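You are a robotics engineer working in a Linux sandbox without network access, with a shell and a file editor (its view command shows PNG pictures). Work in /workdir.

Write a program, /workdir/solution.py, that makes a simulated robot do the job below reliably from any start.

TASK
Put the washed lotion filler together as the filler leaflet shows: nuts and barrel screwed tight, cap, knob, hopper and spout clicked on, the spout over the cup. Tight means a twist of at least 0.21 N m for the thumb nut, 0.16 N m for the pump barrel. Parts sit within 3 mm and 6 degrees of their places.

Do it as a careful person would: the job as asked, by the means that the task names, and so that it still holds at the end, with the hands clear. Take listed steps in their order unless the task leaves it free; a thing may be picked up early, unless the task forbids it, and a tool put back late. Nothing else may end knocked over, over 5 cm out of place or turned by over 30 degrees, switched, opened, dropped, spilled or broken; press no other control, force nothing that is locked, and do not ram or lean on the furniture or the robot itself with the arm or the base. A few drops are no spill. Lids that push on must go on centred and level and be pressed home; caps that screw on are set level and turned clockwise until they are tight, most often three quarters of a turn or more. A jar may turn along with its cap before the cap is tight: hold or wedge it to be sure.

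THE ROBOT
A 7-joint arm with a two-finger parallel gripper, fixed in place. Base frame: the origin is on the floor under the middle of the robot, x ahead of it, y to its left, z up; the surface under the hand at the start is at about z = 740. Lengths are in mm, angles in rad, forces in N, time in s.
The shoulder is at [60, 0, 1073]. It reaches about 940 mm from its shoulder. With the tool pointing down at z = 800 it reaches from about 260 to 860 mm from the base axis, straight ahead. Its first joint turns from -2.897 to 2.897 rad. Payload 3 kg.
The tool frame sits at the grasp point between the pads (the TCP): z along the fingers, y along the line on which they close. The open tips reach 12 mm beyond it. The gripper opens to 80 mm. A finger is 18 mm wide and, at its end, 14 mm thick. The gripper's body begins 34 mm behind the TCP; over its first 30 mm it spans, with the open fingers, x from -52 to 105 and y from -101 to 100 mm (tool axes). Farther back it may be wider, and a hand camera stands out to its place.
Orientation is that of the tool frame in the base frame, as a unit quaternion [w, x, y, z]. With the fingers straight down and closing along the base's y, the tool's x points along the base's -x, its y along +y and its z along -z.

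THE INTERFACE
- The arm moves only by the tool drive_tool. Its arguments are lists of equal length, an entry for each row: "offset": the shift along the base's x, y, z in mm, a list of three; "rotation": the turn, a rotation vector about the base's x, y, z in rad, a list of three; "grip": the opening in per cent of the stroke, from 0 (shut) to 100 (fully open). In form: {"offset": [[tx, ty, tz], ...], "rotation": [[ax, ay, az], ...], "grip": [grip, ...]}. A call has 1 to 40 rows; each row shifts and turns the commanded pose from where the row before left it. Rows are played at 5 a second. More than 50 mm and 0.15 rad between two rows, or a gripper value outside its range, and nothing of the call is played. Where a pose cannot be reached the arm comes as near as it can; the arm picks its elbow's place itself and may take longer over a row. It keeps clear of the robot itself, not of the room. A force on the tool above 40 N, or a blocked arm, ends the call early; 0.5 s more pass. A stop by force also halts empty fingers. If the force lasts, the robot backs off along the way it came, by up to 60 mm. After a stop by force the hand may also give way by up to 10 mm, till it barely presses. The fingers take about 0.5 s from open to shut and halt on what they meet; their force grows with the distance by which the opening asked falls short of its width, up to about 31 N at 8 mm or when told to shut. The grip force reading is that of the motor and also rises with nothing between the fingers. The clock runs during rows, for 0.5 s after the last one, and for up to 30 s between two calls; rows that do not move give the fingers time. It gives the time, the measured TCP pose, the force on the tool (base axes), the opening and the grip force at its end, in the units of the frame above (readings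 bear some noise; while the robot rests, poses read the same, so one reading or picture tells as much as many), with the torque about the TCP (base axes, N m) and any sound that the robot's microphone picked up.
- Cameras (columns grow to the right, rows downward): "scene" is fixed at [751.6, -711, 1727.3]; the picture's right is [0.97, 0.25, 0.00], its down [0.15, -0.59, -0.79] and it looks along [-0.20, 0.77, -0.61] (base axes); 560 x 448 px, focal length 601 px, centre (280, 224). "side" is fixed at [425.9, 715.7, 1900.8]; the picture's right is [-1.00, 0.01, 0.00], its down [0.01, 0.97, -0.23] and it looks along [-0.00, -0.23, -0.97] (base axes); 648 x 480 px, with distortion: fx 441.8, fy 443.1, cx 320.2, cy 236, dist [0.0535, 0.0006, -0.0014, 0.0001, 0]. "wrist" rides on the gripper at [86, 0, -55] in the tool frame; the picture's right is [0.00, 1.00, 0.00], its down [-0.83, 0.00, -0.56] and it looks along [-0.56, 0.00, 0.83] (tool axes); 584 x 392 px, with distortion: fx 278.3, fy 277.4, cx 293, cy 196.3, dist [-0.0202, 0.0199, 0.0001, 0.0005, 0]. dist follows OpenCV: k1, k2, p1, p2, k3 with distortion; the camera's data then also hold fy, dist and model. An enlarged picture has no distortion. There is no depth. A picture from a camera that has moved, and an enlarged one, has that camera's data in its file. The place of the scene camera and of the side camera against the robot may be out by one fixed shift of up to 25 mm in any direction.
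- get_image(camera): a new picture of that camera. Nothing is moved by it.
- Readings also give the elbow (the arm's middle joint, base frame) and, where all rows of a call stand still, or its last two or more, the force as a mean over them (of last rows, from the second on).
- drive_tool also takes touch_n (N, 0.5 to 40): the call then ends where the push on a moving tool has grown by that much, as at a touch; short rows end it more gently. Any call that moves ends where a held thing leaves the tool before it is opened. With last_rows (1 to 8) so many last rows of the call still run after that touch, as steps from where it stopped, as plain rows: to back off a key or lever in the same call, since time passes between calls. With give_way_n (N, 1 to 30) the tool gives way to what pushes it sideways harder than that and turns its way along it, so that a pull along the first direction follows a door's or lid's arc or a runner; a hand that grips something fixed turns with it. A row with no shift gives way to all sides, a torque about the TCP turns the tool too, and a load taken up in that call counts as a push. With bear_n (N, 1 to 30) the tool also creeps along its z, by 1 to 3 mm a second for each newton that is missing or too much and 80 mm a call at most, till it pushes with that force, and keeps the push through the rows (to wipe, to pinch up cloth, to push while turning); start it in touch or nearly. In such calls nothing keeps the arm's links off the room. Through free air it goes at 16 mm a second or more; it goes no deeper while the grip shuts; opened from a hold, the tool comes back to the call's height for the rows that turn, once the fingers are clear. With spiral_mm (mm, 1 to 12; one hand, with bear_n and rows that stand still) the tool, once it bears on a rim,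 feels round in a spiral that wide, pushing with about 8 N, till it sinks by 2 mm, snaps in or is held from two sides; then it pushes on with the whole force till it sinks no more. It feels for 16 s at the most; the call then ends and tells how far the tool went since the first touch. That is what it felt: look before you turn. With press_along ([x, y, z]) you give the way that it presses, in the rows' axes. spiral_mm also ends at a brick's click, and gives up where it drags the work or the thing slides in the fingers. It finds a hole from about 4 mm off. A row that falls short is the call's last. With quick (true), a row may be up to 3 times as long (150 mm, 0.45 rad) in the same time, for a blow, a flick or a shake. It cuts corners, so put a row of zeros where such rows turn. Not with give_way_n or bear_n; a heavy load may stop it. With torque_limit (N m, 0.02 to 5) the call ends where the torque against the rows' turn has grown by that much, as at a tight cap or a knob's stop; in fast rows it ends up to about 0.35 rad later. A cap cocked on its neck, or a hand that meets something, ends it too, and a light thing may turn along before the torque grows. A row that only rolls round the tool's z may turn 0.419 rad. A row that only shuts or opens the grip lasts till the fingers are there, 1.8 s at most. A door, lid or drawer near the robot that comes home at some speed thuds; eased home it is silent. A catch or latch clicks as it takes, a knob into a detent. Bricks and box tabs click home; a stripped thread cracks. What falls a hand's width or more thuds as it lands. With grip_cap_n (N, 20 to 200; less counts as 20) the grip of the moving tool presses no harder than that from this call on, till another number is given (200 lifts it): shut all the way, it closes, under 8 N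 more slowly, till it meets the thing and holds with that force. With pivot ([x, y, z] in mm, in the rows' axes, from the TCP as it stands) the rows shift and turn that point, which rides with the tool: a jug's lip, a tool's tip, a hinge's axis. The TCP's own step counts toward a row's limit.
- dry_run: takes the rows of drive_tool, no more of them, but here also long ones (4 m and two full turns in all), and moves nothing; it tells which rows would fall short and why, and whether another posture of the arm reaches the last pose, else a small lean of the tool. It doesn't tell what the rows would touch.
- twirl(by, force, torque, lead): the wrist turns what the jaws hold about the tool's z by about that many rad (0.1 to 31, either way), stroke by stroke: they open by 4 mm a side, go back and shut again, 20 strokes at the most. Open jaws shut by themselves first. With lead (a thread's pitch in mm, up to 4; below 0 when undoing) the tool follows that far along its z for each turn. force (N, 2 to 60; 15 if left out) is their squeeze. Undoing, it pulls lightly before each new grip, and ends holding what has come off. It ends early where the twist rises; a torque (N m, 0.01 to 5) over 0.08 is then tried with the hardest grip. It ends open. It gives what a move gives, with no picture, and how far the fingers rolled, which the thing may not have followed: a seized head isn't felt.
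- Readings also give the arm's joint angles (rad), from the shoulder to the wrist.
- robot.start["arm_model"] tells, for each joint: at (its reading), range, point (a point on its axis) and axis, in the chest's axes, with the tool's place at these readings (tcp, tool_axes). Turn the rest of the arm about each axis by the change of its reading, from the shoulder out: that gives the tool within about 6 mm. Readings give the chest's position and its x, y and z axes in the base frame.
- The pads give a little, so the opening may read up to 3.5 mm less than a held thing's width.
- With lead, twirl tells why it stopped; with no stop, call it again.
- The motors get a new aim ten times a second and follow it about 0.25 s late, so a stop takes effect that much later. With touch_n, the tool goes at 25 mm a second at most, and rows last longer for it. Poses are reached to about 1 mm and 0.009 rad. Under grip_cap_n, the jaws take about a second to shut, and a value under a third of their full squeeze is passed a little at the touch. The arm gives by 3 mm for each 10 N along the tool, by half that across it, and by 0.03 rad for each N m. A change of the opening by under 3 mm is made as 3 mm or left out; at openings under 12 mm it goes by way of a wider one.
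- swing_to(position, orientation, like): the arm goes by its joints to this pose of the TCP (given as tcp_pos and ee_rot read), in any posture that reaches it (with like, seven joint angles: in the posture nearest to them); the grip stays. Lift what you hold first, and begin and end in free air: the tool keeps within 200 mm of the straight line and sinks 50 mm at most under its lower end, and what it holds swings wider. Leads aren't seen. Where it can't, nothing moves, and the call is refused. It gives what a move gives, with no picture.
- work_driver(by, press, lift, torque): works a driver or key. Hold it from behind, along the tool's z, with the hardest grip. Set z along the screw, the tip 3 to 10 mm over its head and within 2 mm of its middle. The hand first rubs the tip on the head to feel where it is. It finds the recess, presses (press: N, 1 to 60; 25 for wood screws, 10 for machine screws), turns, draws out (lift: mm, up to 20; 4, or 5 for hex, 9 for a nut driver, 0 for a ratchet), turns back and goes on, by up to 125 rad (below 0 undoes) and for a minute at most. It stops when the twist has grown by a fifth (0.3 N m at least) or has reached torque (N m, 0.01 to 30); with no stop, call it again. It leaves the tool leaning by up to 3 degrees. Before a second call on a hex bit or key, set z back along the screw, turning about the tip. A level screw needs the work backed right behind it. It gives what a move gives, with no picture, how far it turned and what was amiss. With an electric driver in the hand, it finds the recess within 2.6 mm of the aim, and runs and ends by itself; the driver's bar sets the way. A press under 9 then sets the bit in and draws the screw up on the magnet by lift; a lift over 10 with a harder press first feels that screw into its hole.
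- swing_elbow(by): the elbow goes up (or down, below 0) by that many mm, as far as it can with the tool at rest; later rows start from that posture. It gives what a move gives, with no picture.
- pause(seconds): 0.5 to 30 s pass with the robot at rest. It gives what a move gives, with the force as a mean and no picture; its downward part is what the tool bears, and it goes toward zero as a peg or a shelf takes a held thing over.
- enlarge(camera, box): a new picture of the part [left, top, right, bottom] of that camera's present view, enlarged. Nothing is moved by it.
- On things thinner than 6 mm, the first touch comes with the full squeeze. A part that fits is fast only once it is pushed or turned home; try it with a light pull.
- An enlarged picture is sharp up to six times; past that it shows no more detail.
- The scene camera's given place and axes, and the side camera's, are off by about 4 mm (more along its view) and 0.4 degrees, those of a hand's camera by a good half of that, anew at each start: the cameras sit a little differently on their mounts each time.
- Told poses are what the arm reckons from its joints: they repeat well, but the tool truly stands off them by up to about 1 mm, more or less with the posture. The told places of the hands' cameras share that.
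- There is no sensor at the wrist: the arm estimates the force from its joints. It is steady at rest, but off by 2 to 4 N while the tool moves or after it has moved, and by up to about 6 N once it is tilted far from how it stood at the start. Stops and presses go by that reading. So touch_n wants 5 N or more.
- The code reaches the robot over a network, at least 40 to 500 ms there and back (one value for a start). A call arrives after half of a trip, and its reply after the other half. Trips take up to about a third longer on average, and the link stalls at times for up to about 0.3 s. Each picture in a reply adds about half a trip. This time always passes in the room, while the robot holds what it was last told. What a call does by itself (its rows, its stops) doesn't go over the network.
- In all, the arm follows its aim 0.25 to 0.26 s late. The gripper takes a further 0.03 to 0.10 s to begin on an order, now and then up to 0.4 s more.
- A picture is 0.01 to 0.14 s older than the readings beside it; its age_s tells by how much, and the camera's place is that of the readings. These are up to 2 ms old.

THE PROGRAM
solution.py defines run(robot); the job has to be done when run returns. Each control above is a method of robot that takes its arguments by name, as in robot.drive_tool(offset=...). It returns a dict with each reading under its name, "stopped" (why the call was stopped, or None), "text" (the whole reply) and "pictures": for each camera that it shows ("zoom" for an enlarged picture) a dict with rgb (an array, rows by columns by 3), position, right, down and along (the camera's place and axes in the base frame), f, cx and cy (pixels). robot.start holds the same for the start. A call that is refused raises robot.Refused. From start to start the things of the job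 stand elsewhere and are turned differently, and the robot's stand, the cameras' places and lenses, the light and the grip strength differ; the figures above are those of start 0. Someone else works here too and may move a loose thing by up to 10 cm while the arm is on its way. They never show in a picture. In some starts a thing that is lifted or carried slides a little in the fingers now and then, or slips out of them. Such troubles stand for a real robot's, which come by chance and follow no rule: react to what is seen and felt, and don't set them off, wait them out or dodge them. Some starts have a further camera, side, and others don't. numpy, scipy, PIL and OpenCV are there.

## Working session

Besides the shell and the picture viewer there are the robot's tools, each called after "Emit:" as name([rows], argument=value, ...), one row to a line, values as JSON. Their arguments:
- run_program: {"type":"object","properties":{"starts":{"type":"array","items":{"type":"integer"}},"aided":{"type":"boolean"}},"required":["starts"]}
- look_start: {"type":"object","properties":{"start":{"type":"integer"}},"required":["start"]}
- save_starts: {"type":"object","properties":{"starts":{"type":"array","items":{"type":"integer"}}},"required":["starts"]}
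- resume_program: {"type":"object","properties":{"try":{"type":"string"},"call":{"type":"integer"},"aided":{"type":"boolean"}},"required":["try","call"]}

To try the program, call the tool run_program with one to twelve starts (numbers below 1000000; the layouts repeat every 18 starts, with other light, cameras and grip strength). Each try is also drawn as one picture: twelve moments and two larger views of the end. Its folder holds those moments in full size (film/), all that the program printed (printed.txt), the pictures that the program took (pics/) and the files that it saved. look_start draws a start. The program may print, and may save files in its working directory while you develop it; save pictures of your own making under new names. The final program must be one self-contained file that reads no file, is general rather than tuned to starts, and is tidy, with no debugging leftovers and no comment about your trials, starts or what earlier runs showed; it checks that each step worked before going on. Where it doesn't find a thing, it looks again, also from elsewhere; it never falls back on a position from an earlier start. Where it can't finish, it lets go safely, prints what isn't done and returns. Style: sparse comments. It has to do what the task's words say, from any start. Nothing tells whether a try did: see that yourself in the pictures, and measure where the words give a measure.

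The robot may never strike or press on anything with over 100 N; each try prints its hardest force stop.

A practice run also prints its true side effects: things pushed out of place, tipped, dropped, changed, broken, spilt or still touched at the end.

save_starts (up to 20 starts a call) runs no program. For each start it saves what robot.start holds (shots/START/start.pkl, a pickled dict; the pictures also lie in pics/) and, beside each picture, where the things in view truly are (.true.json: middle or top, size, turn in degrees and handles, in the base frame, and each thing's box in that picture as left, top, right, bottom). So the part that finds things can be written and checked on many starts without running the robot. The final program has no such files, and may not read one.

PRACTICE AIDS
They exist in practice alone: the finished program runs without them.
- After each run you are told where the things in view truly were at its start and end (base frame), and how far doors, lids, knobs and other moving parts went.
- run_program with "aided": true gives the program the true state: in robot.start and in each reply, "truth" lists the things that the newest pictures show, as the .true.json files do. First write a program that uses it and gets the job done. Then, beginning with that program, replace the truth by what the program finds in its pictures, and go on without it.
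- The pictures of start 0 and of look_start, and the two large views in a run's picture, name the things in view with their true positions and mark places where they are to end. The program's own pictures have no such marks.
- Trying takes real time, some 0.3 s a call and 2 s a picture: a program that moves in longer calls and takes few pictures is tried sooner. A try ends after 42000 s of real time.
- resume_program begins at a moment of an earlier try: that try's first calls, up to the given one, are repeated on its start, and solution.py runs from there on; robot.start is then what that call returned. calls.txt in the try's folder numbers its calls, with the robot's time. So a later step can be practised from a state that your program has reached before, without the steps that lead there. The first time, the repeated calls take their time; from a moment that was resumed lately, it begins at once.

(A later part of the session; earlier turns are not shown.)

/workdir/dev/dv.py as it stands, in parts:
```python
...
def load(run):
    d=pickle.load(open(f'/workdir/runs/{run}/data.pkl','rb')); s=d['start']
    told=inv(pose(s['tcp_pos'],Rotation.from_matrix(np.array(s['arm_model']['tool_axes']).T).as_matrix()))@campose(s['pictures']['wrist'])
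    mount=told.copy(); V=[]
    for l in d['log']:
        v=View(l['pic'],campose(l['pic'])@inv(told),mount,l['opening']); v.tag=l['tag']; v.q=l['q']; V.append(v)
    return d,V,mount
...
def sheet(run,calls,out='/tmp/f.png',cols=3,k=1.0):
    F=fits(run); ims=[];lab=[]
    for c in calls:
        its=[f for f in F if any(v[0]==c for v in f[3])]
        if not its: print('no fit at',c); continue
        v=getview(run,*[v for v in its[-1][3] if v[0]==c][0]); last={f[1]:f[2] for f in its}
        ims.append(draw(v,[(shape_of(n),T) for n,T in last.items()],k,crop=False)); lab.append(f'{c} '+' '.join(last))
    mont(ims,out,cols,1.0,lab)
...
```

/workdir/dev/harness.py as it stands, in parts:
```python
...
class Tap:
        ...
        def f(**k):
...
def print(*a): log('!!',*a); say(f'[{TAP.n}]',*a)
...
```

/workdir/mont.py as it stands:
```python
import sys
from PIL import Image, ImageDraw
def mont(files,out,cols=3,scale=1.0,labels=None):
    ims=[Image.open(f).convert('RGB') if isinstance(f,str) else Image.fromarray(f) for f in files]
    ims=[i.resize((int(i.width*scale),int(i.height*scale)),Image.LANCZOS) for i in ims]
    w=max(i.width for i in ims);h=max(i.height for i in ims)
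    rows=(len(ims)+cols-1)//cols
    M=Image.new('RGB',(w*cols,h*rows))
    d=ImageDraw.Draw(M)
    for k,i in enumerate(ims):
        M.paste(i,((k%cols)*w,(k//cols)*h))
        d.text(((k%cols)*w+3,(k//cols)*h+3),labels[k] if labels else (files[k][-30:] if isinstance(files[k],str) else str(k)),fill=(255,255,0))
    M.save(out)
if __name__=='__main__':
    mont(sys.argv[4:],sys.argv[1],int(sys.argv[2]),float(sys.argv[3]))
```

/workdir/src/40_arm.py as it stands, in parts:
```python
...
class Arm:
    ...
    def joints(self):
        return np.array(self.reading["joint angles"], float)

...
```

```bash
cd /workdir && cat src/40_arm.py src/50_scene.py
```

```text
# ---------------------------------------------------------------- the arm

FLIP = np.diag([-1.0, 1.0, -1.0])


def camera_pose(picture):
    axes = np.array([picture["right"], picture["down"], picture["along"]], float).T
    return pose(picture["position"], Rotation.from_matrix(axes).as_matrix())


class Chain:
    """The arm's kinematics, for many poses at once."""

    def __init__(self, start):
        model = start["arm_model"]
        chest = pose(start["chest position"], np.array(start["chest axes"], float).T)
        self.at, self.range = np.array(model["at"]), np.array(model["range"])
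        self.point = apply(chest, model["point"])
        self.axis = unit(model["axis"]) @ chest[:3, :3].T
        self.tool = chest @ pose(model["tcp"], Rotation.from_matrix(np.array(model["tool_axes"]).T).as_matrix())

    def forward(self, q):
        """Tool poses, and a point and the direction of each joint's axis."""
        R, p = np.tile(np.eye(3), (len(q), 1, 1)), np.zeros((len(q), 3))
        points, axes = [], []
        for k in range(7):
            points.append(R @ self.point[k] + p)
            axes.append(R @ self.axis[k])
            R = R @ rot((q[:, k:k + 1] - self.at[k]) * self.axis[k])
            p = points[-1] - R @ self.point[k]
        T = np.tile(np.eye(4), (len(q), 1, 1))
        T[:, :3, :3], T[:, :3, 3] = R, p
        return T @ self.tool, np.stack(points, 1), np.stack(axes, 1)

    def azimuth(self, T):
        return np.arctan2(T[..., 1, 3] - self.point[0, 1], T[..., 0, 3] - self.point[0, 0])

    def stretch(self, tools):
        """How far the wrist is from the shoulder, at the least."""
        axis = tools[..., :3, 2]
        back = self.point[0] - tools[..., :3, 3] + 207 * axis
        return np.hypot(np.sum(back * axis, axis=-1), np.linalg.norm(np.cross(back, axis), axis=-1) - 88)

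    def draw_in(self, tools, stretch):
        """Shift the tool poses towards the robot until the arm is stretched no further than that."""
        for _ in range(4):
            tools[:, :3, 3] -= unit(tools[:, :3, 3] * [1, 1, 0]) * np.maximum(self.stretch(tools) - stretch, 0)[:, None]
        return tools

    def solve(self, goals):
        """Joint angles with the elbow up, and how far each posture is from its limits (< 0: no reach)."""
        azimuth = self.azimuth(goals)
        middle = self.range[6].mean()
        q = np.tile([0, 0.5, 0, 1.8, 0, 0.85, 0], (len(goals), 1))
        q[:, 0] = azimuth
        q[:, 6] = middle + wrap(azimuth - np.arctan2(-goals[:, 0, 1], goals[:, 1, 1]) - middle)
        low, high = self.range.T + [[0, 0, 0, 0.4, 0, 0, -1], [0, 0, 0, 0, 0, 0, 1]]
        for step in range(30):
            T, points, axes = self.forward(q)
            miss = np.c_[(goals[:, :3, 3] - T[:, :3, 3]) / 400, rotvec(goals[:, :3, :3] @ T[:, :3, :3].swapaxes(1, 2))]
            J = np.concatenate([np.cross(axes, T[:, None, :3, 3] - points) / 400, axes], 2).swapaxes(1, 2)
            back = J.swapaxes(1, 2) @ np.linalg.inv(J @ J.swapaxes(1, 2) + (3e-3 if step < 20 else 2e-4) * np.eye(6))
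            wish = np.zeros_like(q)
            if step < 20:
                wish[:, 2], wish[:, 4] = -0.3 * q[:, 2], -0.06 * q[:, 4]
            dq = wish + (back @ (miss - (J @ wish[..., None])[..., 0])[..., None])[..., 0]
            dq /= np.maximum(np.abs(dq).max(axis=1, keepdims=True) / 0.3, 1)
            q = np.clip(q + dq, low, high)
        room = np.minimum(q - self.range[:, 0], self.range[:, 1] - q)
        room[:, 3] = np.minimum(room[:, 3], q[:, 3] - 0.62)
        return q, np.where(np.linalg.norm(miss, axis=1) < 0.006, room.min(axis=1), -1.0)

    def links(self, q):
        """The wrist and forearm as capsules: two ends and a radius."""
        _, points, axes = self.forward(q)
        wrist, side, fore = points[:, 5], axes[:, 5], axes[:, 4]
        neck = points[:, 6] + axes[:, 6] * np.sum((wrist - points[:, 6]) * axes[:, 6], axis=1, keepdims=True)
        return [(wrist - 8 * side, wrist + 80 * side, 57), (wrist, neck, 54), (wrist, wrist - 384 * fore, 60),
                (wrist + 80 * side, wrist + 45 * side - 200 * fore, 50)]

    def angles(self, T, q):
        """Yaw, pitch and roll of the tool, the yaw unwound as the wrist joint is."""
        a = Rotation.from_matrix(T[:3, :3] @ FLIP).as_euler("ZYX")
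        near = self.azimuth(T) - q[6]
        a[0] = near + wrap(a[0] - near)
        return a


class Arm:
    def __init__(self, robot):
        self.robot, self.reading = robot, robot.start
        self.chain = Chain(robot.start)
        picture = robot.start["pictures"]["wrist"]
        self.told = inv(pose(robot.start["tcp_pos"], self.chain.tool[:3, :3])) @ camera_pose(picture)
        self.mount = self.told.copy()
        self.lens = View(picture, None, self.mount, 0.0)
        self.asked = min(float(self.reading["opening"]), 80.0)
        self.bias = np.zeros(3)
        self.aim = self.tool
        self.snaps = self.pops = 0

    @property
    def tool(self):
        w, x, y, z = self.reading["ee_rot"]
        return pose(self.bias + self.reading["tcp_pos"], Rotation.from_quat([x, y, z, w]).as_matrix())

    @property
    def joints(self):
        return np.array(self.reading["joint angles"], float)

    @property
    def opening(self):
        return float(self.reading["opening"])

    @property
    def force(self):
        return np.array(self.reading.get("mean force", self.reading["ft_force"]), float)

    @property
    def clicks(self):
        """How many parts were heard to snap on and not to pop off again."""
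        return self.snaps - self.pops

    @property
    def astray(self):
        """How far the wrist and the forearm are from where the usual posture has them."""
        links = self.chain.links(np.array([self.joints, self.chain.solve(self.tool[None])[0][0]]))
        return max(np.linalg.norm(ends[0] - ends[1]) for ends in links[3][:2])

    def call(self, name, **arguments):
        try:
            self.reading = getattr(self.robot, name)(**arguments)
        except self.robot.Refused as why:
            raise Failed(f"the robot refused {name}: {why}")
        heard = str(self.reading.get("heard"))
        self.snaps, self.pops = self.snaps + heard.count("snap"), self.pops + heard.count("pop")
        if name != "drive_tool":
            self.aim = self.tool
        return self.reading["stopped"] or ("out of reach" if "out of reach" in self.reading["text"] else None)

    def rows(self, shifts, turns=None, rest=0, **options):
        """Play rows of shifts and turns, then rest rows; tells why it stopped early, if it did."""
        shifts = np.reshape(np.asarray(shifts, float), (-1, 3))
        turns = np.zeros_like(shifts) if turns is None else np.asarray(turns, float)
        padded = [np.vstack([part, np.zeros((rest, 3))]) for part in (shifts, turns)]
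        for k in range(0, len(padded[0]), 40):
            offset, rotation = (part[k:k + 40].tolist() for part in padded)
            stopped = self.call("drive_tool", offset=offset, rotation=rotation, grip=[self.asked / 0.8] * len(offset), **options)
            if stopped:
                break
        self.reckon(shifts, turns, stopped)
        return stopped

    def reckon(self, shifts, turns, stopped):
        """Keep track of the commanded pose, from which the tool strays by its dead band and its give."""
        tool = self.tool
        if not stopped:
            for shift, turn in zip(shifts, turns):
                self.aim = shifted(turned(self.aim, turn), shift)
        elif "measured one" in stopped or "reach" in stopped or np.abs(turns).sum() > 1e-6 or not shifts.any():
            self.aim = tool
        else:
            way = unit(shifts.sum(axis=0))
            self.aim = shifted(self.aim, way * ((tool[:3, 3] - self.aim[:3, 3]) @ way))
        log('   lag', self.miss(self.aim)[0], self.miss(self.aim)[1] * 1000, 'after', shifts[-1:], turns[-1:] * 1000) if LAG else 0  #dev

    def follow(self, path, speed=200.0, rest=1, **options):
        """Move through tool poses, starting and ending gently."""
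        poses = np.array([self.aim] + list(path))
        turn = rotvec(poses[1:, :3, :3] @ poses[:-1, :3, :3].swapaxes(1, 2))
        shift = np.diff(poses[:, :3, 3], axis=0)
        cost = np.maximum(np.linalg.norm(shift, axis=1) / (speed / 5), np.linalg.norm(turn, axis=1) / 0.13) + 1e-6
        total = np.r_[0, np.cumsum(cost)]
        pace = np.ones(int(np.ceil(total[-1])) + 1 if total[-1] > 0.3 else 1)
        pace[[0, -1]] = 0.5
        marks = np.r_[0, np.cumsum(pace)] / pace.sum() * total[-1]
        k = np.clip(np.searchsorted(total, marks) - 1, 0, len(cost) - 1)
        share = ((marks - total[k]) / cost[k])[:, None]
        places, axes = poses[k, :3, 3] + share * shift[k], rot(share * turn[k]) @ poses[k, :3, :3]
        return self.rows(np.diff(places, axis=0), rotvec(axes[1:] @ axes[:-1].swapaxes(1, 2)), rest, **options)

    def miss(self, goal):
        tool = self.tool
        return goal[:3, 3] - tool[:3, 3], rotvec(goal[:3, :3] @ tool[:3, :3].T)

    def trim(self, goal, way=-EZ, idle=EZ):
        """Arrive along way and about the axis idle, so that the dead band leaves little error across them."""
        for _ in range(3):
            near = shifted(turned(goal, idle * 0.027), -way * 4)
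            shift, turn = near[:3, 3] - self.aim[:3, 3], rotvec(near[:3, :3] @ self.aim[:3, :3].T)
            n = int(max(np.linalg.norm(shift) / 15, np.linalg.norm(turn) / 0.08)) + 1
            self.rows([shift / n] * n + [way * 2] * 2, [turn / n] * n + [idle * -0.0135] * 2, rest=1)
            shift, turn = self.miss(goal)
            shift, turn = shift - way * (shift @ way), turn - idle * (turn @ idle)
            log('  trim', shift, turn * 1000)  #dev
            if np.linalg.norm(shift) < 0.55 and np.linalg.norm(turn) < 0.005:
                break
            self.aim = shifted(turned(self.aim, -0.5 * turn), -0.5 * shift)

    def lower(self, distance, touch, way=-EZ, step=5.0):
        """Go straight on; tells whether something was touched."""
        n = int(np.ceil(distance / step))
        return n > 0 and bool(self.rows([way * distance / n] * n, touch_n=touch))

    def unload(self):
        """Take the commanded pose back to the tool, so that it presses on nothing."""
        self.rows([-self.miss(self.aim)[0] / 2] * 2, rest=2)

    def grip(self, width):
        self.asked = float(np.clip(width, 0, 80))
        self.rows([], rest=4)

    def preview(self, tool):
        """The geometry of the view that the wrist camera would have at a tool pose."""
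        view = copy.copy(self.lens)
        view.tool, view.mount, view.opening = tool, self.mount, self.opening
        return view

    def picture(self, points=None, box=None):
        """An enlarged wrist picture that holds the given points. Its camera data also true up the tool's place."""
        if box is None:
            frame = self.lens.size
            pixels = np.clip(self.preview(self.tool).project(points), 0, frame)
            low, high = pixels.min(axis=0), pixels.max(axis=0)
            size = frame * np.clip(((high - low + 12) / frame).max(), 0.17, 1.0)
            low = np.clip((low + high - size) / 2, 0, frame - size)
            box = np.r_[low, low + size]
        picture = self.robot.enlarge(camera="wrist", box=[int(b) for b in box])["pictures"]["zoom"]
        view = View(picture, camera_pose(picture) @ inv(self.told), self.mount, self.opening)
        keep_view(view, picture)  #dev
        drift = view.tool[:3, 3] - self.tool[:3, 3]
        self.bias, self.aim = self.bias + drift, shifted(self.aim, drift)
        return view
# ---------------------------------------------------------------- what is where

def kind_of(name):
    return name.split()[0]


def shape_of(name):
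    return SHAPES[kind_of(name)]


def facing(views, point):
    """The three views that have the point nearest to their middle."""
    return sorted(views, key=lambda view: np.linalg.norm(view.project(point) - view.size / 2))[:3]


def knurl_down(T, view):
    """The pose of a lying barrel, turned end for end if its grey knurl is not at the bottom."""
    front = bearing(apply(inv(T), view.camera[:3, 3]))
    side = np.array([19 * heading(front + a) for a in np.linspace(-0.7, 0.7, 7)])[:, None]
    ends = [sample(view.light, view.project(apply(T, side + EZ * np.linspace(h, h + 9, 7)[:, None]))) for h in (3, 83)]
    bottom, top = (np.median(end[..., 2] / end[..., 0]) for end in ends)
    return T @ pose(EZ * 95, FLIP) if top > bottom else T


class Scene:
    """Where the parts are, which of them are built in, and where those that are missed were last."""

    def __init__(self):
        self.places, self.built, self.last = {}, [], {}
        self.fence = np.zeros((0, 3))

    def others(self, *skip):
        return [(shape_of(name), T) for name, T in self.places.items() if name not in skip]

    def cloud(self, names):
        return np.vstack([np.zeros((0, 3))] + [apply(self.places[n], shape_of(n).skin) for n in names if n in self.places])

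    @property
    def stack(self):
        return [name for name in STRIPS if name in self.built]

    def floor(self, points):
        """The height of the table, tray, base plate or stack under each point."""
        height = np.full(np.shape(points)[:-1], TABLE)
        tops = [("tray 1", (145, 160), TRAY), ("tray 2", (145, 160), TRAY), ("base", (125, 75), TABLE + PLATE)]
        for name, half, top in tops + [(name, (115, 25), TABLE + STRIPS[name][1]) for name in self.stack[-1:]]:
            if name in self.places:
                height = np.where(np.all(np.abs(apply(inv(self.places[name]), points)[..., :2]) < half, axis=-1), top, height)
        return height

    def move_base(self, T):
        change = T @ inv(self.places["base"])
        self.places.update({name: change @ self.places[name] for name in ["base"] + self.built})

    def follow_base(self, views):
        """Move the base and what is built on it if the views show that it was pushed; tells how well it fits."""
        old, whole = self.places["base"], Shape().add(SHAPES["base"], np.zeros(3))
        for name in self.stack:
            whole.add(SHAPES[name], np.array([0, ROW_Y, STRIPS[name][0]]))
        others, views = self.others("base", *self.stack, *FIXTURES), facing(views, old[:3, 3])
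        score = judge(whole, old, views, others).score
        fit = max((fit_shape(whole, old, views, (5, 5, 0.3, 0, 0, 0.03), others, (*wide, 3, 1.5, 0.8, 0.5))
                   for wide in ((), (9, 5))), key=lambda fit: fit.score)
        log('  base', f'{score:.2f} -> {fit.score:.2f}', (inv(old) @ fit.T)[:3, 3], f'{np.degrees(bearing((inv(old) @ fit.T)[:3, 0])):.2f}')  #dev
        if fit.score > max(score + 0.06, 0.6):
            self.move_base(fit.T)
        return max(score, fit.score)

    def locate(self, name, T, views, sag=0.3):
        """Fit a loose part: as resting on what is under it, unless it fits better propped up."""
        kind, shape = kind_of(name), shape_of(name)
        middle = apply(T, shape.balance)
        others = [(s, at) for s, at in self.others(name, "rails") if np.linalg.norm(at[:2, 3] - middle[:2]) < 300]
        views = [view for view in facing(views, middle) if view.inside(view.project(middle), -100)]
        reach = (5, 3, 1.5, 0.8, 0.5)
        if kind == "barrel" and abs(T[2, 2]) < 0.5 and views:
            T = knurl_down(T, views[0])
        if kind in ("base", "tray"):
            return fit_shape(shape, shifted(T, EZ * (TABLE - T[2, 3])), views, (5, 5, 0.3, 0, 0, 0.05), others, reach)
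        if apply(T, shape.skin)[:, 2].min() > TABLE + PLATE + 8:
            return fit_shape(shape, T, views, (1.5, 1.5, 1.5, 0.05, 0.05, 0.1), others, reach, centre=T[:3, 3])
        floors = [self.floor(middle)] + [TRAY + 8] * (kind in ("gasket", "cover"))
        fits = [fit_shape(shape, shape.rested(T, floor), views, (5, 5, sag, 0, 0, 0.05), others, reach) for floor in floors]
        best = max(fits, key=lambda fit: fit.score)
        starts = [T] + [turned(best.T, heading(a) * 0.3, middle) for a in np.arange(4) * np.pi / 2
                        if 0.35 < best.score < 0.8 and kind not in STRIPS]
        free = max((fit_shape(shape, at, views, (5, 5, 3, 0.15, 0.15, 0.05), others, reach, hop=4.0 * (at is T and best.score > 0.35))
                    for at in starts), key=lambda fit: fit.score)
        skin = apply(free.T, shape.skin)
        return free if free.score > best.score + 0.04 and (skin[:, 2] - self.floor(skin)).min() > -3.5 else best

    def identify(self, name, T, views):
        """The best fit of a part about the middle that it has at T, whichever side is up."""
        kind, shape = kind_of(name), shape_of(name)
        middle, lowest = apply(T, shape.middle), apply(T, shape.skin)[:, 2].min()
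        others = [(s, at) for s, at in self.others(name, "rails") if np.linalg.norm(at[:2, 3] - middle[:2]) < 200]
        starts = [T]
        for tip in (0,) if kind in STRIPS else (-3, 0, 3) if kind == "spout" else range(7):
            for yaw in range(1 if SYMMETRY[kind] > 2 and tip % 6 == 0 else 12):
                at = turned(pose(middle - shape.middle), rotvec(rot(EZ * yaw * np.pi / 6) @ rot(EY * tip * np.pi / 6)), middle)
                starts.append(shifted(at, EZ * (lowest - apply(at, shape.skin)[:, 2].min())))
        rough = [fit_shape(shape, at, views, (6, 6, 4, 0.15, 0.15, 0.2), others, (8, 5, 3, 1.5)) for at in starts]
        rough = rough[:2] + sorted(rough[2:], key=lambda fit: -fit.score)[:4]
        fits = [self.locate(name, at, views, sag=1.5) for at in [T] + [fit.T for fit in rough]]
        log('   identify', *[f'{np.arccos(np.clip(fit.T[2, 2], -1, 1)):.2f}:{fit.score:.2f}' for fit in fits])  #dev
        for fit in fits:
            fit.score *= min(0.6 + fit.seen, 1)
        return max(fits, key=lambda fit: fit.score + (fit.T[2, 2] > 0.9) * (0.2 if fit.score > 0.8 else 0.04))

    def overlaps(self, name, T):
        """Whether a part at T would share its room with something that is already known."""
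        shape = shape_of(name)
        if kind_of(name) == "tray":
            return self.floor(T[:3, 3]) > TABLE
        if np.any(np.linalg.norm(self.fence - apply(T, shape.middle), axis=1) < 27):
            return True
        for other, at in self.places.items():
            if other not in FIXTURES and np.linalg.norm(at[:2, 3] - T[:2, 3]) < 250:
                for a, b, between in ((shape, shape_of(other), inv(at) @ T), (shape_of(other), shape, inv(T) @ at)):
                    if np.mean(b.distance(apply(between, a.middle + 0.75 * (a.skin[::3] - a.middle))) < 0) > 0.2:
                        return True
        return False

    def search(self, name, pictures, usual):
        """The scores and poses of the matches for a part among the known ones, the best first."""
        kind, shape, matches = kind_of(name), shape_of(name), [(0.0, None)]
        levels = [TRAY + 4 * (kind in STRIPS)] + [TABLE + STRIPS[top][1] for top in self.stack[-1:]]
        for pattern, level in itertools.product(patterns(kind, usual), [TABLE] if kind in ("base", "tray") else levels):
            peaks = []
            for T, tinted, promise in itertools.islice(pattern.peaks(pictures, level), 12):
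                lift = (self.floor(apply(T, shape.balance)) - level) * (level > TABLE)
                if abs(lift) < 12 and not self.overlaps(name, shifted(T, EZ * lift)):
                    peaks.append((shifted(T, EZ * max(lift, 0)), tinted, promise))
            for T, tinted, promise in peaks[:3]:
                if promise < 0.6 * matches[0][0]:
                    break
                fit = self.locate(name, T, [picture.view for picture in pictures])
                away = np.linalg.norm((T - self.last.get(name, T))[:2, 3])
                score = fit.score * min(tinted + 0.15, 1) * min(0.5 + fit.seen, 1) * np.interp(away, (200, 600), (1, 0.72))
                log('     try', name, show(fit.T), f'{fit.score:.2f} {tinted:.2f} {fit.seen:.2f}') if VERBOSE else 0  #dev
                if not self.overlaps(name, fit.T):
                    matches = sorted(matches + [(score - 0.06 * (not usual), fit.T)], key=lambda match: -match[0])
        return matches

    def find(self, names, views):
        """Search the views for the named parts; tells for each the poses that are worth a closer look."""
        pictures, leads = [Features(view) for view in views], {}
        self.last.update({name: self.places.pop(name) for name in names if name in self.places})
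        for name in names:
            score, T = self.search(name, pictures, usual=True)[0]
            if score > 0.7:
                self.places[name], leads[name] = T, [T]
        for name in [name for name in names if name not in leads]:
            matches = sorted(self.search(name, pictures, True) + self.search(name, pictures, False), key=lambda match: -match[0])
            leads[name] = [T for score, T in matches if score > 0.3]
            if matches[0][0] > 0.5:
                self.places[name] = matches[0][1]
            log('  doubtful', name, *[f'{score:.2f} {show(T)} |' for score, T in matches[:3] if T is not None])  #dev
        return leads

    def furnish(self):
        """Add what is fixed to the trays, and a fence before the things that stand behind them."""
        trays = [self.places[name] for name in FIXTURES[:2]]
        strips = self.cloud(STRIPS).mean(axis=0)
        trays.sort(key=lambda T: np.linalg.norm(T[:3, 3] - strips))
        middle, along = (trays[0][:3, 3] + trays[1][:3, 3]) / 2, unit((trays[1][:3, 3] - trays[0][:3, 3]) * [1, 1, 0])
        out = np.cross(EZ, along) * np.sign(np.cross(EZ, along) @ middle)
        self.places["rails"] = trays[0]
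        self.places["rack"] = turned(trays[1], EZ * np.pi * (trays[1][:3, 1] @ out < 0))
        boards = [(s, 270 + 0.3 * h, h) for s in range(-700, 701, 20) for h in range(0, 340, 20)]
        basket = itertools.product(range(0, 221, 20), range(180, 281, 20), (30, 50, 70))
        cloth = itertools.product(range(-180, 0, 20), range(220, 281, 20), (20, 40))
        self.fence = middle + np.array([*boards, *basket, *cloth]) @ [along, out, EZ]

    def visible(self, points, eye, skip):
        """The share of the points that an eye sees past the other parts."""
        hidden = np.zeros(len(points), bool)
        for shape, T in self.others(*skip, *FIXTURES):
            if np.linalg.norm(T[:2, 3] - points[0, :2]) < 260:
                hidden |= shape.hides(apply(inv(T), points), apply(inv(T), eye))
        return 1 - hidden.mean()

    def free_spots(self, name, radius):
        """Up to three places on the trays, within easy reach, where a part can be put down."""
        spots = np.array([apply(self.places[tray], [x, y, 5]) for tray in FIXTURES[:2]
                          for x in range(-105, 106, 15) for y in range(-120, 121, 15)])
        points = self.cloud(other for other in self.places if other != name)
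        clear, open_air = (cKDTree(p[:, :2]).query(spots[:, :2])[0] for p in (points, points[points[:, 2] > TRAY + 35]))
        merit = 3 * np.minimum(clear, radius + 15) + 0.5 * np.minimum(open_air, 220)
        merit -= 0.5 * np.maximum(np.abs(np.linalg.norm(spots[:, :2], axis=1) - 580) - 70, 0)
        chosen = []
        for k in np.argsort(-merit):
            if len(chosen) < 3 and clear[k] > radius + 3 and all(np.linalg.norm(spots[k] - spot) > 90 for spot in chosen):
                chosen.append(spots[k])
        return chosen
```

```bash
cd /workdir && cat dev/brief.py; cat dev/drop.py; W=200 python3 dev/brief.py 041_start120
```

```text
import sys,re,glob,os
num=lambda s:[float(x) for x in re.findall(r'-?\d+\.?\d*(?:e-?\d+)?',s)]
for pat in sys.argv[1:]:
  for d in sorted(glob.glob(f'/workdir/runs/{pat}*'),key=lambda d:int(d.split('start')[1])):
    st=int(d.split('start')[1]); print('#####',os.path.basename(d),'layout',st%18); step=''; sinks=0; snaps=[]; last=''
    for l in open(d+'/log.txt'):
        l=re.sub(r' +',' ',l.rstrip()).replace('[ ','['); m=re.match(r'\[(\d+) (\d+)s\] ?(.*)',l)
        if not m: print('    ',l[:150]); continue
        n,t=m[1],m[3].strip(); out=None
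        if t.startswith('== mark'): step=' '.join(t.split()[2:-2]); continue
        if t.startswith('!!') or t.startswith('SHORT') or t.startswith('doubtful'): out=t
        elif t.startswith('survey') and 'stray 19 missing []' not in t: out=t
        elif t.startswith('calibrated') and num(t)[-1]<0.8: out=t
        elif t.startswith('plan'):
            if ' seat ' not in t or float(t.split('merit ')[1][:4])<0.2: out=re.sub(r'array|\(|\)|z\[.*?\]','',t)
        elif t.startswith('>'):
            if 'passed its limit' in t: out='FORCE '+re.search(r'limit at \d+ N',t)[0]+' '+t[2:40]
            elif 'heard' in t and 'heard: snap' not in t: out='HEARD '+t.split('heard:')[1][:60]
            elif 'stopped' in t and not re.search('twist at the wrist rose|sank and bears|as much as was asked',t): out=t[2:14]+t[t.index('stopped'):]
        elif t.startswith('sink'):
            if num(t)[0]>=1.6 or num(t)[0]<-2.2: out=t
        elif t.startswith('pressed'):
            v=num(t); snaps.append(f'{step}:{v[3]:.0f}'+('' if 'snap' in t else '(no)'))
        elif t.startswith('in hand'):
            v=num(t.split('[',1)[1])
            if max(map(abs,v[:3]))>1.8 or max(map(abs,v[3:6]))>4 or v[6]<0.7: out=t
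        elif t.startswith('sight'):
            v=num(t.split('moved')[1])
            if max(map(abs,v[:3]))>4 or v[3]<0.68: out=t
        elif t.startswith('target'):
            v=num(t.split('moved')[1])
            if max(map(abs,v[:3]))>3 or v[4]<0.65: out=t
        elif t.startswith('confirm'):
            v=num(t.split('[',1)[1])
            if max(map(abs,v[:3]))>2 or abs(v[5])>1.5 or v[6]<0.65: out=t
        elif t.startswith('gripped'):
            v=num(t.split('off')[1])
            if max(map(abs,v[:3]))>2.7: out=t
        elif t.startswith('twirl'): last=t
        if t.startswith('confirm') and last: snaps.append(f'{step}:{num(last)[0]:.0f}rad'); last=''
        if out: print(f' {n} {step}:',out[:int(os.environ.get('W',170))])
    print('   ',' '.join(snaps),'|',open(d+'/printed.txt').read().strip().split('\n')[-1][:80])
_init,_ready,_carry=Job.__init__,Job.get_ready,Job.carry_out
def ready(self):
    if STATE: restore(self,TAP.r)
    else: _ready(self)
def carry(self,step):
    names=[s.name for s in STEPS]
    if STATE and names.index(step.name)<names.index(STATE['step']): return
    mark(self,step.name)
    if step.name==STOP: raise Failed('dev stop')
    _carry(self,step)
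Job.get_ready,Job.carry_out=ready,carry
_run=run
def run(robot):
    global TAP
    TAP=Tap(robot)
    try: _run(TAP)
    except Exception: log(traceback.format_exc()); raise
    finally: dump(); say('end',TAP.n,'calls',round(TAP.clock),'s, cpu',round(time.process_time()))

import random
DROPS={}; SINCE=[None,0.0]; JOB=[None]
def init(self,robot):
    _init(self,robot); JOB[0]=self
    rng=random.Random(repr(robot.start['tcp_pos'])+repr(robot.start['pictures']['wrist']['rgb'].sum())+SALT)
    DROPS.update({s.name:rng.uniform(1,32) for s in STEPS if rng.random()<SHARE.get(kind_of(s.name),SHARE['*'])}); log('drops',{k:round(v) for k,v in DROPS.items()})
Job.__init__=init
_rows=Arm.rows
def rows(self,shifts,turns=None,rest=0,**o):
    job=JOB[0]; name=job.held if job else None
    if name!=SINCE[0]: SINCE[:]=name,TAP.clock
    n=len(np.reshape(shifts,(-1,3)))
    if name in DROPS and n>2 and not o.get('bear_n') and TAP.clock+0.2*n>SINCE[1]+DROPS[name]:
        k=int(np.clip((SINCE[1]+DROPS.pop(name)-TAP.clock)/0.2,0,min(n,40)-2)); m=min(k+3,n,40)
        sh=np.reshape(np.asarray(shifts,float),(-1,3))[:m]; tu=np.zeros_like(sh) if turns is None else np.asarray(turns,float)[:m]
        wide=min(job.grasp.hold.width+7,80)/0.8
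        self.call('drive_tool',offset=sh.tolist()+[[0,0,0]]*3,rotation=tu.tolist()+[[0,0,0]]*3,grip=[0]*k+[wide]*(m-k+3),**o)
        self.call('drive_tool',offset=[[0,0,0]]*4,rotation=[[0,0,0]]*4,grip=[0]*4)
        self.aim=self.tool; log('!! DROP',name,'at',self.tool[:3,3].round(),'opening',self.opening)
        return 'the held thing left the tool'
    return _rows(self,shifts,turns,rest,**o)
Arm.rows=rows
_recover=Job.recover
def recover(self,*a):
    _recover(self,*a)
FAILS=[None]
_carry2=Job.carry_out
def carry2(self,step): FAILS.append(step.name); return _carry2(self,step)
Job.carry_out,Job.recover=carry2,recover
SALT='b'; SHARE={'*':0.3}
##### 041_start120 layout 12
 46 block: drive_tool {stopped in row 6: the held thing left the tool; the commanded pose is now the measured one
 46 block: !! block: the block slipped out of the fingers
 73 block: survey: stray ['block'] missing [] block [254.76 719.6 746.74] z[-1.92 2.46 99.95] yaw133.9
 93 block: drive_tool {stopped in row 3: the held thing left the tool; the commanded pose is now the measured one
 93 block: !! block: the block slipped out of the fingers
 121 block: survey: stray ['block'] missing [] block [255.82 720.49 747.36] z[-1.95 2.25 99.96] yaw-46.1
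 207 valve 2: in hand valve 2 [-0.04 0.1 4.61] [-0.15 0.13 -0. ] score 0.83 seen 0.79
 364 nut 2: HEARD  thud
 365 nut 2: !! DROP nut 2 at [397. 466. 849.] opening 0.0
 365 nut 2: !! nut 2: the nut 2 slipped out of the fingers
 391 nut 2: survey: stray ['nut 2'] missing [] nut 2 [454.24 452.68 739.96] z[0. 0. 100.] yaw42.3
 482 barrel: plan barrel merit 0.11 via None [6.79 640.03 763.87]  yaw-90.0 [0., 0., 62.], 1.85, [12.0, 12.0], [0.54, 0.32]
 745 spout: sink gap 4.61 off [0.2 -0.15] [0.1 -4.6 2.4]
 747 spout: sink gap 4.53 off [0.22 -0.19] [-1.2 -5.2 3. ]
 750 spout: sink gap 4.73 off [0.02 0.35] [0. -4. 1.]
 764 spout: in hand spout [-0.42 0.54 1.01] [1.06 -0.82 -8.78] score 0.78 seen 0.83
 769 spout: sink gap 3.21 off [1.14 0.67] [0.2 -3.8 3. ]
 770 spout: sink gap 3.11 off [1.24 0.57] [0.2 -3.5 4.7]
 772 spout: sink gap 3.10 off [1.09 0.82] [-0.2 -3.5 3.1]
 791 spout: sink gap 2.15 off [0.52 -0.07] [0. -3.5 2.3]
 792 spout: sink gap 2.05 off [0.62 -0.04] [-0.1 -3.2 3.7]
 794 spout: sink gap 1.95 off [1.11 0.44] [1.4 -3.6 1.6]
 796 spout: !! spout: the spout does not go in
 830 spout: survey: stray ['spout'] missing [] spout [535.98 179.81 756.86] z[-46.04 -88.77 0. ] yaw-27.4
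 837 spout: plan spout merit 0.05 via None [492.94 136.99 757.04]  yaw60.0 [5.97, 0.6 , 19. ], 1.57, [12.0, 12.0], [0.84, 0.07]
 859 spout: plan spout merit 0.07 via cover [363.07 443.84 795.7 ]  yaw-74.3 [4.36, 0.44, 23.09], 0.82, [12.0, 12.0], [0.18, 0.18]
 879 spout: in hand spout [1.08 0.38 0.8 ] [7.87 1.23 7.4 ] score 0.85 seen 0.55
 883 spout: sink gap 10.90 off [-0.02 0.41] [0.6 -3. 0.2]
 891 spout: sight spout [363.7 445.4 796.12] z[-0.68 -8.78 99.61] yaw-75.0 moved [-0.21 0.41 -0.13] score 0.64 seen 0.87
 927 hopper: plan hopper merit 0.17 seat [-5.35, 0. , 90.72], 1.1, [12.0, 12.0], [0.17]
 953 hopper: !! DROP hopper at [283. 527. 901.] opening 57.4
 954 hopper: sink gap 15.15 off [-0.25 0.35] [-0.5 1.1 0.2]
 955 hopper: sink gap 13.65 off [0.41 0.55] [0.2 0. -0.7]
 957 hopper: sink gap 13.26 off [-0.17 -0.13] [-1.3 0.9 -0.9]
 960 hopper: HEARD  pop
 968 hopper: !! hopper: the arm stopped on its way: stopped in row 26: the force on the tool changed by as much as was asked; the commanded pose now lies on the row's line, as far along as the tool got
 973 hopper: !! hopper: the arm stopped on its way: stopped in row 11: the force on the tool changed by as much as was asked; the commanded pose now lies on the row's line, as far along as the tool got
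 975 hopper: !! hopper: the arm did not get where it was to go
 1010 hopper: survey: stray ['hopper'] missing [] hopper [495.86 199.32 773.57] z[58.58 -81.04 0. ] yaw-144.1
 1017 hopper: plan hopper merit 0.18 seat [-4.88, 0. , 91.49], 0.95, [12.0, 12.0], [0.18]
 1030 hopper: in hand hopper [3.09 -0.1 -0.69] [-0.07 10.5 -0.15] score 0.81 seen 0.77
 1046 hopper: sink gap 13.55 off [-0.5 -0.02] [-0.9 2.7 -0.2]
 1047 hopper: sink gap 13.47 off [-0.25 -0.25] [-0.7 3. 0.1]
 1049 hopper: sink gap 13.56 off [4.2 -2.96] [-1.9 0.1 -0.1]
 1065 hopper: sink gap 11.88 off [0.04 0.06] [-0.2 0.9 -1.8]
 1066 hopper: sink gap 11.90 off [-0.14 0.15] [0.3 0.3 -1.5]
 1068 hopper: sink gap 11.49 off [3.58 -3.94] [0.7 0.5 -1.8]
 1082 hopper: in hand hopper [-4.56 0.11 1.94] [-0.02 -17.91 0.01] score 0.98 seen 0.85
    nut 1:38rad nut 2:42rad barrel:12rad cap:13 knob:16 spout:16 hopper:11 lid:13(no) | end 1137 calls 2630 s, cpu 161
```

```bash
cd /workdir && awk -F'[][ ]+' '$2>=30 && $2<=135' runs/041_start120/log.txt | cut -c1-230 | grep -v "truth\|travel\|trim" | head -70
```

```text
[31 44s] survey: stray 19 missing []
[31 44s] == mark block cpu 22
[33 70s] plan block merit 0.55 seat (array([ 0.,  0., 22.]), 0.0, [12.0, 12.0], [0.55])
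[36 78s]   sight block [210.2  778.39 744.3 ] z[  0.   0. 100.] yaw131.7 moved [ 0.37  0.57 -0.55] score 1.00 seen 0.79
[38 81s]   sight block [210.16 778.45 744.2 ] z[  0.   0. 100.] yaw131.7 moved [-0.04  0.06 -0.1 ] score 0.99 seen 0.78
[43 90s]   gripped block 49.9 27.5 off [ 0.21  0.06 -0.03] [-0.36 -0.9   1.2 ]
[45 92s]   in hand block [ 0.13  0.   -0.42] [-0.08 -0.46  0.11] score 0.98 seen 0.41
[46 95s]    > drive_tool {} | ft_force: [-2.1, -0.7, 0.5] opening: 0.0 stopped in row 6: the held thing left the tool; the commanded pose is now the measured one
[46 95s] !! block: the block slipped out of the fingers
[73 133s] survey: stray ['block'] missing [] block [254.76 719.6  746.74] z[-1.92  2.46 99.95] yaw133.9
[80 157s]    identify 0.04:0.88 0.04:0.88 0.00:0.33 0.00:0.31 0.00:0.31 0.00:0.33 0.00:0.30
[80 157s]   examine block [254.76 719.6  746.74] 3 views: [255.28 718.7  748.48] z[-1.71  3.08 99.94] yaw133.9 score 0.88 seen 0.98
[82 166s] plan block merit 0.63 seat (array([ 0.,  0., 22.]), 0.0, [7.0, 12.0], [0.63])
[85 173s]   sight block [254.83 719.61 747.7 ] z[-2.    2.49 99.95] yaw133.9 moved [-0.45  0.91 -0.77] score 1.00 seen 0.79
[87 176s]   sight block [255.11 719.66 748.02] z[-2.41  2.15 99.95] yaw133.9 moved [0.28 0.05 0.32] score 0.98 seen 0.78
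[90 182s]   gripped block 49.9 27.5 off [0.38 0.56 0.3 ] [-0.18 -0.97  2.66]
[92 184s]   in hand block [-0.06 -0.02 -0.22] [-0.02 -0.18 -0.31] score 0.97 seen 0.41
[93 186s]    > drive_tool {} | ft_force: [-0.8, -0.5, 1.1] opening: 0.0 stopped in row 3: the held thing left the tool; the commanded pose is now the measured one
[93 186s] !! block: the block slipped out of the fingers
[121 226s] survey: stray ['block'] missing [] block [255.82 720.49 747.36] z[-1.95  2.25 99.96] yaw-46.1
[127 248s]    identify 0.03:0.89 0.03:0.89 0.00:0.34 0.00:0.32 0.00:0.32 0.00:0.34 0.00:0.31
[127 248s]   examine block [255.82 720.49 747.36] 3 views: [256.29 719.55 748.18] z[-1.8   2.86 99.94] yaw-46.2 score 0.89 seen 0.98
[129 257s] plan block merit 0.75 seat (array([ 0.,  0., 22.]), 0.0, [12.0, 12.0], [0.75])
[132 264s]   sight block [256.07 720.44 747.75] z[-2.13  2.29 99.95] yaw-46.2 moved [-0.23  0.89 -0.43] score 1.00 seen 0.79
[134 267s]   sight block [256.01 720.23 747.82] z[-1.8   2.64 99.95] yaw-46.2 moved [-0.06 -0.2   0.07] score 0.99 seen 0.78
```

```bash
cd /workdir && awk -F'[][ ]+' '$2>=700 && $2<=800' runs/041_start120/log.txt | cut -c1-250 | grep -v "travel\|trim" | head -80
```

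```text
[706 1753s]   target base [-63.  35.  50.] [ 33. -19.  50.] moved [-0.04 -0.86  0.38] yaw -44.34 score 0.91 seen 0.27
[710 1760s]   in hand cup [-0.2   0.03  0.11] [-0.14 -0.21 -0.  ] score 0.86 seen 0.85
[713 1765s]    > drive_tool {'touch_n': 7} | ft_force: [-0.4, -0.6, -0.2] opening: 49.9 stopped in row 5: the force on the tool changed by as much as was asked; the commanded pose now lies on the row's line, as far along as the tool got
[713 1765s]   sink gap -0.96 off [-0.24 -0.05] [-0.4 -0.6 -0.2]
[717 1771s]   confirm cup [ 0.02 -0.3  -1.02] [-0.11  0.05 -0.  ] score 0.88 seen 0.95
[717 1771s]    truth cup [311.0, 389.0, 762.0] [751.0, 773.0] yaw 79.0 tilt 0 
[717 1771s] == mark spout cpu 88
[717 1771s] plan spout merit 0.20 seat (array([ 4.36, -0.44, 23.09]), 0.82, [12.0, 12.0], [0.2])
[721 1784s]   sight spout [695.23 260.44 744.88] z[-3.62 -3.76 99.86] yaw-45.3 moved [-1.01 -0.35  1.02] score 0.95 seen 1.00
[723 1788s]   sight spout [695.36 260.36 745.25] z[-3.56 -3.85 99.86] yaw-45.3 moved [ 0.13 -0.08  0.37] score 0.92 seen 1.00
[726 1794s]   gripped spout 23.2 27.7 off [0.42 0.17 0.04] [ 1.16 -4.04  0.92]
[728 1796s]   in hand spout [-0.53 -0.03  0.3 ] [-0.06 -0.86 -0.33] score 0.92 seen 0.87
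[736 1809s]   target cover [38. -3. 20.] [-55. -46.  20.] moved [-0.59 -1.46 -0.93] yaw -44.34 score 0.88 seen 0.21
[740 1816s]   in hand spout [0.18 0.2  0.4 ] [ 3.89 -0.45 -3.33] score 0.91 seen 0.82
[745 1824s]    > drive_tool {'touch_n': 7} | ft_force: [0.1, -4.6, 2.4] opening: 22.9 stopped in row 4: the force on the tool changed by as much as was asked; the commanded pose now lies on the row's line, as far along as the tool got
[745 1824s]   sink gap 4.61 off [ 0.2  -0.15] [ 0.1 -4.6  2.4]
[747 1827s]    > drive_tool {'touch_n': 12} | ft_force: [-1.2, -5.2, 3.0] opening: 22.9 stopped in row 5: the force on the tool changed by as much as was asked; the commanded pose now lies on the row's line, as far along as the tool got
[747 1827s]   sink gap 4.53 off [ 0.22 -0.19] [-1.2 -5.2  3. ]
[748 1832s]    > drive_tool {'bear_n': 9, 'spiral_mm': 3} | ft_force: [0.3, -3.9, 0.2] mean force: [1.52, -8.61, 5.84] opening: 22.9 the tool went since the first touch: [-0.8, -0.8, 0.2] stopped in row 3: it sank and bears again, or is held from two
[750 1834s]    > drive_tool {'touch_n': 12} | ft_force: [0.0, -4.0, 1.0] opening: 22.9 stopped in row 5: the force on the tool changed by as much as was asked; the commanded pose now lies on the row's line, as far along as the tool got
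[750 1834s]   sink gap 4.73 off [0.02 0.35] [ 0. -4.  1.]
[760 1850s]   target cover [ -5. -38.  20.] [58. 43. 20.] moved [-0.1   0.15  0.18] yaw -44.34 score 0.92 seen 0.22
[764 1857s]   in hand spout [-0.42  0.54  1.01] [ 1.06 -0.82 -8.78] score 0.78 seen 0.83
[769 1865s]    > drive_tool {'touch_n': 7} | ft_force: [0.2, -3.8, 3.0] opening: 22.9 stopped in row 4: the force on the tool changed by as much as was asked; the commanded pose now lies on the row's line, as far along as the tool got
[769 1865s]   sink gap 3.21 off [1.14 0.67] [ 0.2 -3.8  3. ]
[770 1867s]    > drive_tool {'touch_n': 12} | ft_force: [0.2, -3.5, 4.7] opening: 22.9 stopped in row 5: the force on the tool changed by as much as was asked; the commanded pose now lies on the row's line, as far along as the tool got
[770 1867s]   sink gap 3.11 off [1.24 0.57] [ 0.2 -3.5  4.7]
[771 1878s]    > drive_tool {'bear_n': 9, 'spiral_mm': 3} | ft_force: [1.0, -3.4, 1.9] mean force: [2.73, -7.66, 6.43] opening: 22.9 the tool went since the first touch: [-1.0, 0.1, 0.4] stopped in row 3: it sank and bears again, or is held from two 
[772 1880s]    > drive_tool {'touch_n': 12} | ft_force: [-0.2, -3.5, 3.1] opening: 22.9 stopped in row 5: the force on the tool changed by as much as was asked; the commanded pose now lies on the row's line, as far along as the tool got
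[772 1880s]   sink gap 3.10 off [1.09 0.82] [-0.2 -3.5  3.1]
[782 1896s]   target cover [ -8. -37.  20.] [60. 39. 20.] moved [-0.13 -0.11 -0.01] yaw -44.34 score 0.91 seen 0.21
[786 1903s]   in hand spout [-0.82 -0.08  0.77] [ 0.75 -0.75  0.63] score 0.79 seen 0.82
[791 1911s]    > drive_tool {'touch_n': 7} | ft_force: [0.0, -3.5, 2.3] opening: 22.9 stopped in row 5: the force on the tool changed by as much as was asked; the commanded pose now lies on the row's line, as far along as the tool got
[791 1911s]   sink gap 2.15 off [ 0.52 -0.07] [ 0.  -3.5  2.3]
[792 1913s]    > drive_tool {'touch_n': 12} | ft_force: [-0.1, -3.2, 3.7] opening: 22.9 stopped in row 4: the force on the tool changed by as much as was asked; the commanded pose now lies on the row's line, as far along as the tool got
[792 1913s]   sink gap 2.05 off [ 0.62 -0.04] [-0.1 -3.2  3.7]
[793 1919s]    > drive_tool {'bear_n': 9, 'spiral_mm': 3} | ft_force: [1.5, -3.8, 0.9] mean force: [2.75, -6.24, 7.53] opening: 22.9 the tool went since the first touch: [-0.1, 0.3, 0.2] stopped in row 3: it sank and bears again, or is held from two 
[794 1921s]    > drive_tool {'touch_n': 12} | ft_force: [1.4, -3.6, 1.6] opening: 22.9 stopped in row 4: the force on the tool changed by as much as was asked; the commanded pose now lies on the row's line, as far along as the tool got
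[794 1921s]   sink gap 1.95 off [1.11 0.44] [ 1.4 -3.6  1.6]
[796 1924s] !! spout: the spout does not go in
```

```bash
cd /workdir && cat dev/diag.py; ls runs/041_start120 | head -30; grep -n "" runs/041_start120/calls.txt | sed -n '745p;746p;769p;791p' | cut -c1-300; sed -n 1,60p dev/dv.py
```

```text
__name__='x'; exec(open('/workdir/dev/plantest.py').read())
import zlib
def frommark(run,step):
    m=pickle.loads(zlib.decompress(pickle.load(open(f'/workdir/runs/{run}/marks.pkl','rb'))[step]))
    arm=FakeArm(); arm.chain=Chain(m['start']); arm.mount=m['arm']['mount']; sc=Scene(); vars(sc).update(m['scene']); sc.built=m['worker'].get('built',sc.built); arm.tool=m['tool']; arm.joints=m['joints']
    return arm,sc,Planner(arm,sc),[s for s in STEPS if s.name==step][0]
def upto(run,name):
    if run not in S: return frommark(run,name)
    arm,sc,pl=setup(run)
    for st in STEPS:
        if st.name==name: return arm,sc,pl,st
        sc.places[st.name]=st.seat.at(sc); sc.built.append(st.name)
def diag(run,name,where='here',top=8,flt=lambda h:True,put={}):
    arm,sc,pl,st=upto(run,name); sc.places.update(put); site=Site(sc.places[name],rise=15.) if where=='here' else st.seat if where=='seat' else where; T=site.at(sc,site.rest); rows=[]
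    clouds={n:sc.cloud([n]) for n in sc.places if n!=name}; clouds['fence']=sc.fence; allp=np.vstack(list(clouds.values()))
    for h in holds(kind_of(name)):
        if not flt(h): continue
        for s in spins_of(kind_of(name),T):
            t=T@s@h.T; e=ease(t)
            if not e: continue
            way=np.array([t,shifted(t,EZ*(site.rise-site.rest+20))]+[backed(t,d) for d in (25,50,75)]); q,r=arm.chain.solve(way); op=h.openings[-1][0]; fb=finger_boxes(round(op))
            hand=min((min(HAND_BOXES.distance(c,w) for w in way),n) for n,c in clouds.items()); fw=min((min(fb.distance(c,w) for w in way),n) for n,c in clouds.items())
            tips=apply(t,fb.corners); fl=3*(tips[:,2]-sc.floor(tips)).min(); low=apply(t,HAND_BOXES.corners)[:,2].min()-TRAY; ar=pl.arm_room(q,allp).min(); stretch=arm.chain.stretch(t)
            rows.append((min(hand[0]/3,low/3,ar/3,fw[0]/.8,fl/.8,r.min()*30+1,(723-stretch)/3,3)+e*.5,f'p{h.T[:3,3].round()} w{h.width:.0f} tz{t[:3,2]} ease {e:.2f} reach {r.min():.2f} st {stretch:.0f} arm {ar:.0f} low {low:.0f} hand ({hand[1]} {hand[0]:.0f}) fing ({fw[1]} {fw[0]:.1f}) floor {fl:.1f}'))
    print(run,name,where,show(T),len(rows))
    for r in sorted(rows,key=lambda r:-r[0])[:top]: print('   ',r[1])
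def lying(p,z): z=unit(z); return pose(p,np.c_[EZ,np.cross(z,EZ),z])
calls.txt
film
film.png
fits.pkl
joints.pkl
log.txt
marks.pkl
pics
printed.txt
solution.py
v0003.pkl
v0005.pkl
v0007.pkl
v0009.pkl
v0011.pkl
v0013.pkl
v0015.pkl
v0017.pkl
v0019.pkl
v0021.pkl
v0023.pkl
v0025.pkl
v0027.pkl
v0029.pkl
v0031.pkl
v0036.pkl
v0038.pkl
v0045.pkl
v0051.pkl
v0053.pkl
745:745 1824.0 s drive_tool
746:746 1825.0 s drive_tool
769:769 1864.7 s drive_tool
791:791 1911.4 s drive_tool
import sys,glob,pickle,json,os
sys.path.insert(0,'/workdir')
from mont import mont
for f in sorted(glob.glob('/workdir/src/*.py')): exec(compile(open(f).read(),f,'exec'))
np.set_printoptions(precision=2,suppress=True,linewidth=200)
def campose(p): return pose(p['position'],Rotation.from_matrix(np.array([p['right'],p['down'],p['along']]).T).as_matrix())
def load(run):
    d=pickle.load(open(f'/workdir/runs/{run}/data.pkl','rb')); s=d['start']
    told=inv(pose(s['tcp_pos'],Rotation.from_matrix(np.array(s['arm_model']['tool_axes']).T).as_matrix()))@campose(s['pictures']['wrist'])
    mount=told.copy(); V=[]
    for l in d['log']:
        v=View(l['pic'],campose(l['pic'])@inv(told),mount,l['opening']); v.tag=l['tag']; v.q=l['q']; V.append(v)
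    return d,V,mount
def tpose(t):
    T=pose(t['centre'],rot(EZ*np.radians(t['yaw']))); T[2,3]=t['foot_top_z'][0]; return T
def draw(view,items,k=1.0,others=(),crop=True,fingers=True):
    im=cv2.resize(view.rgb,None,fx=k,fy=k,interpolation=cv2.INTER_CUBIC); P=[]
    for shape,T in items:
        t=Trace(view,shape,T,others,fingers)
        for p in (t.pixels+0.5)*k-0.5: cv2.circle(im,(int(p[0]*16),int(p[1]*16)),14,(255,0,255),-1,cv2.LINE_AA,4); P.append(p)
    if crop and P:
        P=np.array(P); lo=np.maximum(P.min(0)-25,0).astype(int); hi=(P.max(0)+25).astype(int); im=im[lo[1]:hi[1],lo[0]:hi[0]]
    return np.ascontiguousarray(im)
def getview(run,call,tool=None,mount=None,opening=None):
    p=pickle.load(open(f'/workdir/runs/{run}/v{call:04d}.pkl','rb')); p['rgb']=cv2.imdecode(p['png'],1)
    v=View(p,p['tool'],p['mount'] if mount is None else mount,p['opening']); v.call=call; return v
def log(*a): pass
def record(*a): pass
def show(T): return f'{T[:3,3]} z{T[:3,2]*100} yaw{np.degrees(bearing(T[:3,0])):.1f}'
def fits(run): return pickle.load(open(f'/workdir/runs/{run}/fits.pkl','rb'))
def sheet(run,calls,out='/tmp/f.png',cols=3,k=1.0):
    F=fits(run); ims=[];lab=[]
    for c in calls:
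        its=[f for f in F if any(v[0]==c for v in f[3])]
        if not its: print('no fit at',c); continue
        v=getview(run,*[v for v in its[-1][3] if v[0]==c][0]); last={f[1]:f[2] for f in its}
        ims.append(draw(v,[(shape_of(n),T) for n,T in last.items()],k,crop=False)); lab.append(f'{c} '+' '.join(last))
    mont(ims,out,cols,1.0,lab)
def load2(run):
    d=pickle.load(open(f'/workdir/runs/{run}/data.pkl','rb')); mount=d['told'].copy()
    return d,{k:[getview(run,c,mount=mount) for c in v] for k,v in d['tags'].items()},mount
RUNS=sorted(os.path.basename(os.path.dirname(f)) for f in glob.glob('/workdir/runs/02[2-4]_*/data.pkl'))
NAMES={'filler base':'base','valve block':'block','check valve':'valve','port cover':'cover','thumb nut':'nut','pump barrel':'barrel','barrel cap':'cap','dose collar':'collar','plunger knob':'knob','drip cup':'cup','hopper lid':'lid'}
VERBOSE=False
def drawq(view,shape,T,k=1.0,others=()):
    im=cv2.resize(view.rgb,None,fx=k,fy=k,interpolation=cv2.INTER_CUBIC); t=Trace(view,shape,T,others)
    width=max(0.45*t.scale,1.1); t.search(2*width); q=(np.exp(-0.5*(t.found/width)**2)*np.minimum(t.trust/0.55,1)).max(1)
    P=(t.pixels+0.5)*k-0.5
    for p,a in zip(P,q): cv2.circle(im,(int(p[0]*16),int(p[1]*16)),22,(255,0,0) if a<.35 else (255,255,0) if a<.7 else (0,255,0),-1,cv2.LINE_AA,4)
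    lo=np.maximum(P.min(0)-25,0).astype(int); hi=(P.max(0)+25).astype(int)
    return np.ascontiguousarray(im[lo[1]:hi[1],lo[0]:hi[0]])
```

```bash
cd /workdir && export OMP_NUM_THREADS=1 && cat > /tmp/a.py <<'E'
exec(open('/workdir/dev/dv.py').read())
run='041_start120'
J=pickle.load(open(f'/workdir/runs/{run}/joints.pkl','rb'))
print(type(J), len(J)); print(J[0] if isinstance(J,list) else list(J.items())[0])
sheet(run,[728,740,764,786],'/tmp/f.png',cols=2,k=1.0)
E
python3 /tmp/a.py; cat dev/tap.py 2>/dev/null | head -70; ls dev
```

```text
<class 'list'> 881
(1, 'drive_tool', [0.897, 0.232, -0.318, 1.754, -0.538, 1.332, -1.215])
brief.py
build.py
c2.py
collect.py
diag.py
dims.py
drop.py
dv.py
falltest.py
findtest.py
handfit.py
harness.py
job.py
layouts.py
lib1.py
lib2.py
mkscenes.py
mounts.pkl
mounts2.pkl
p.sh
plantest.py
scenes.pkl
sheet.py
sub.py
topview.py
x0.py
x1.py
x2.py
x3.py
x4.py
x5.py
```

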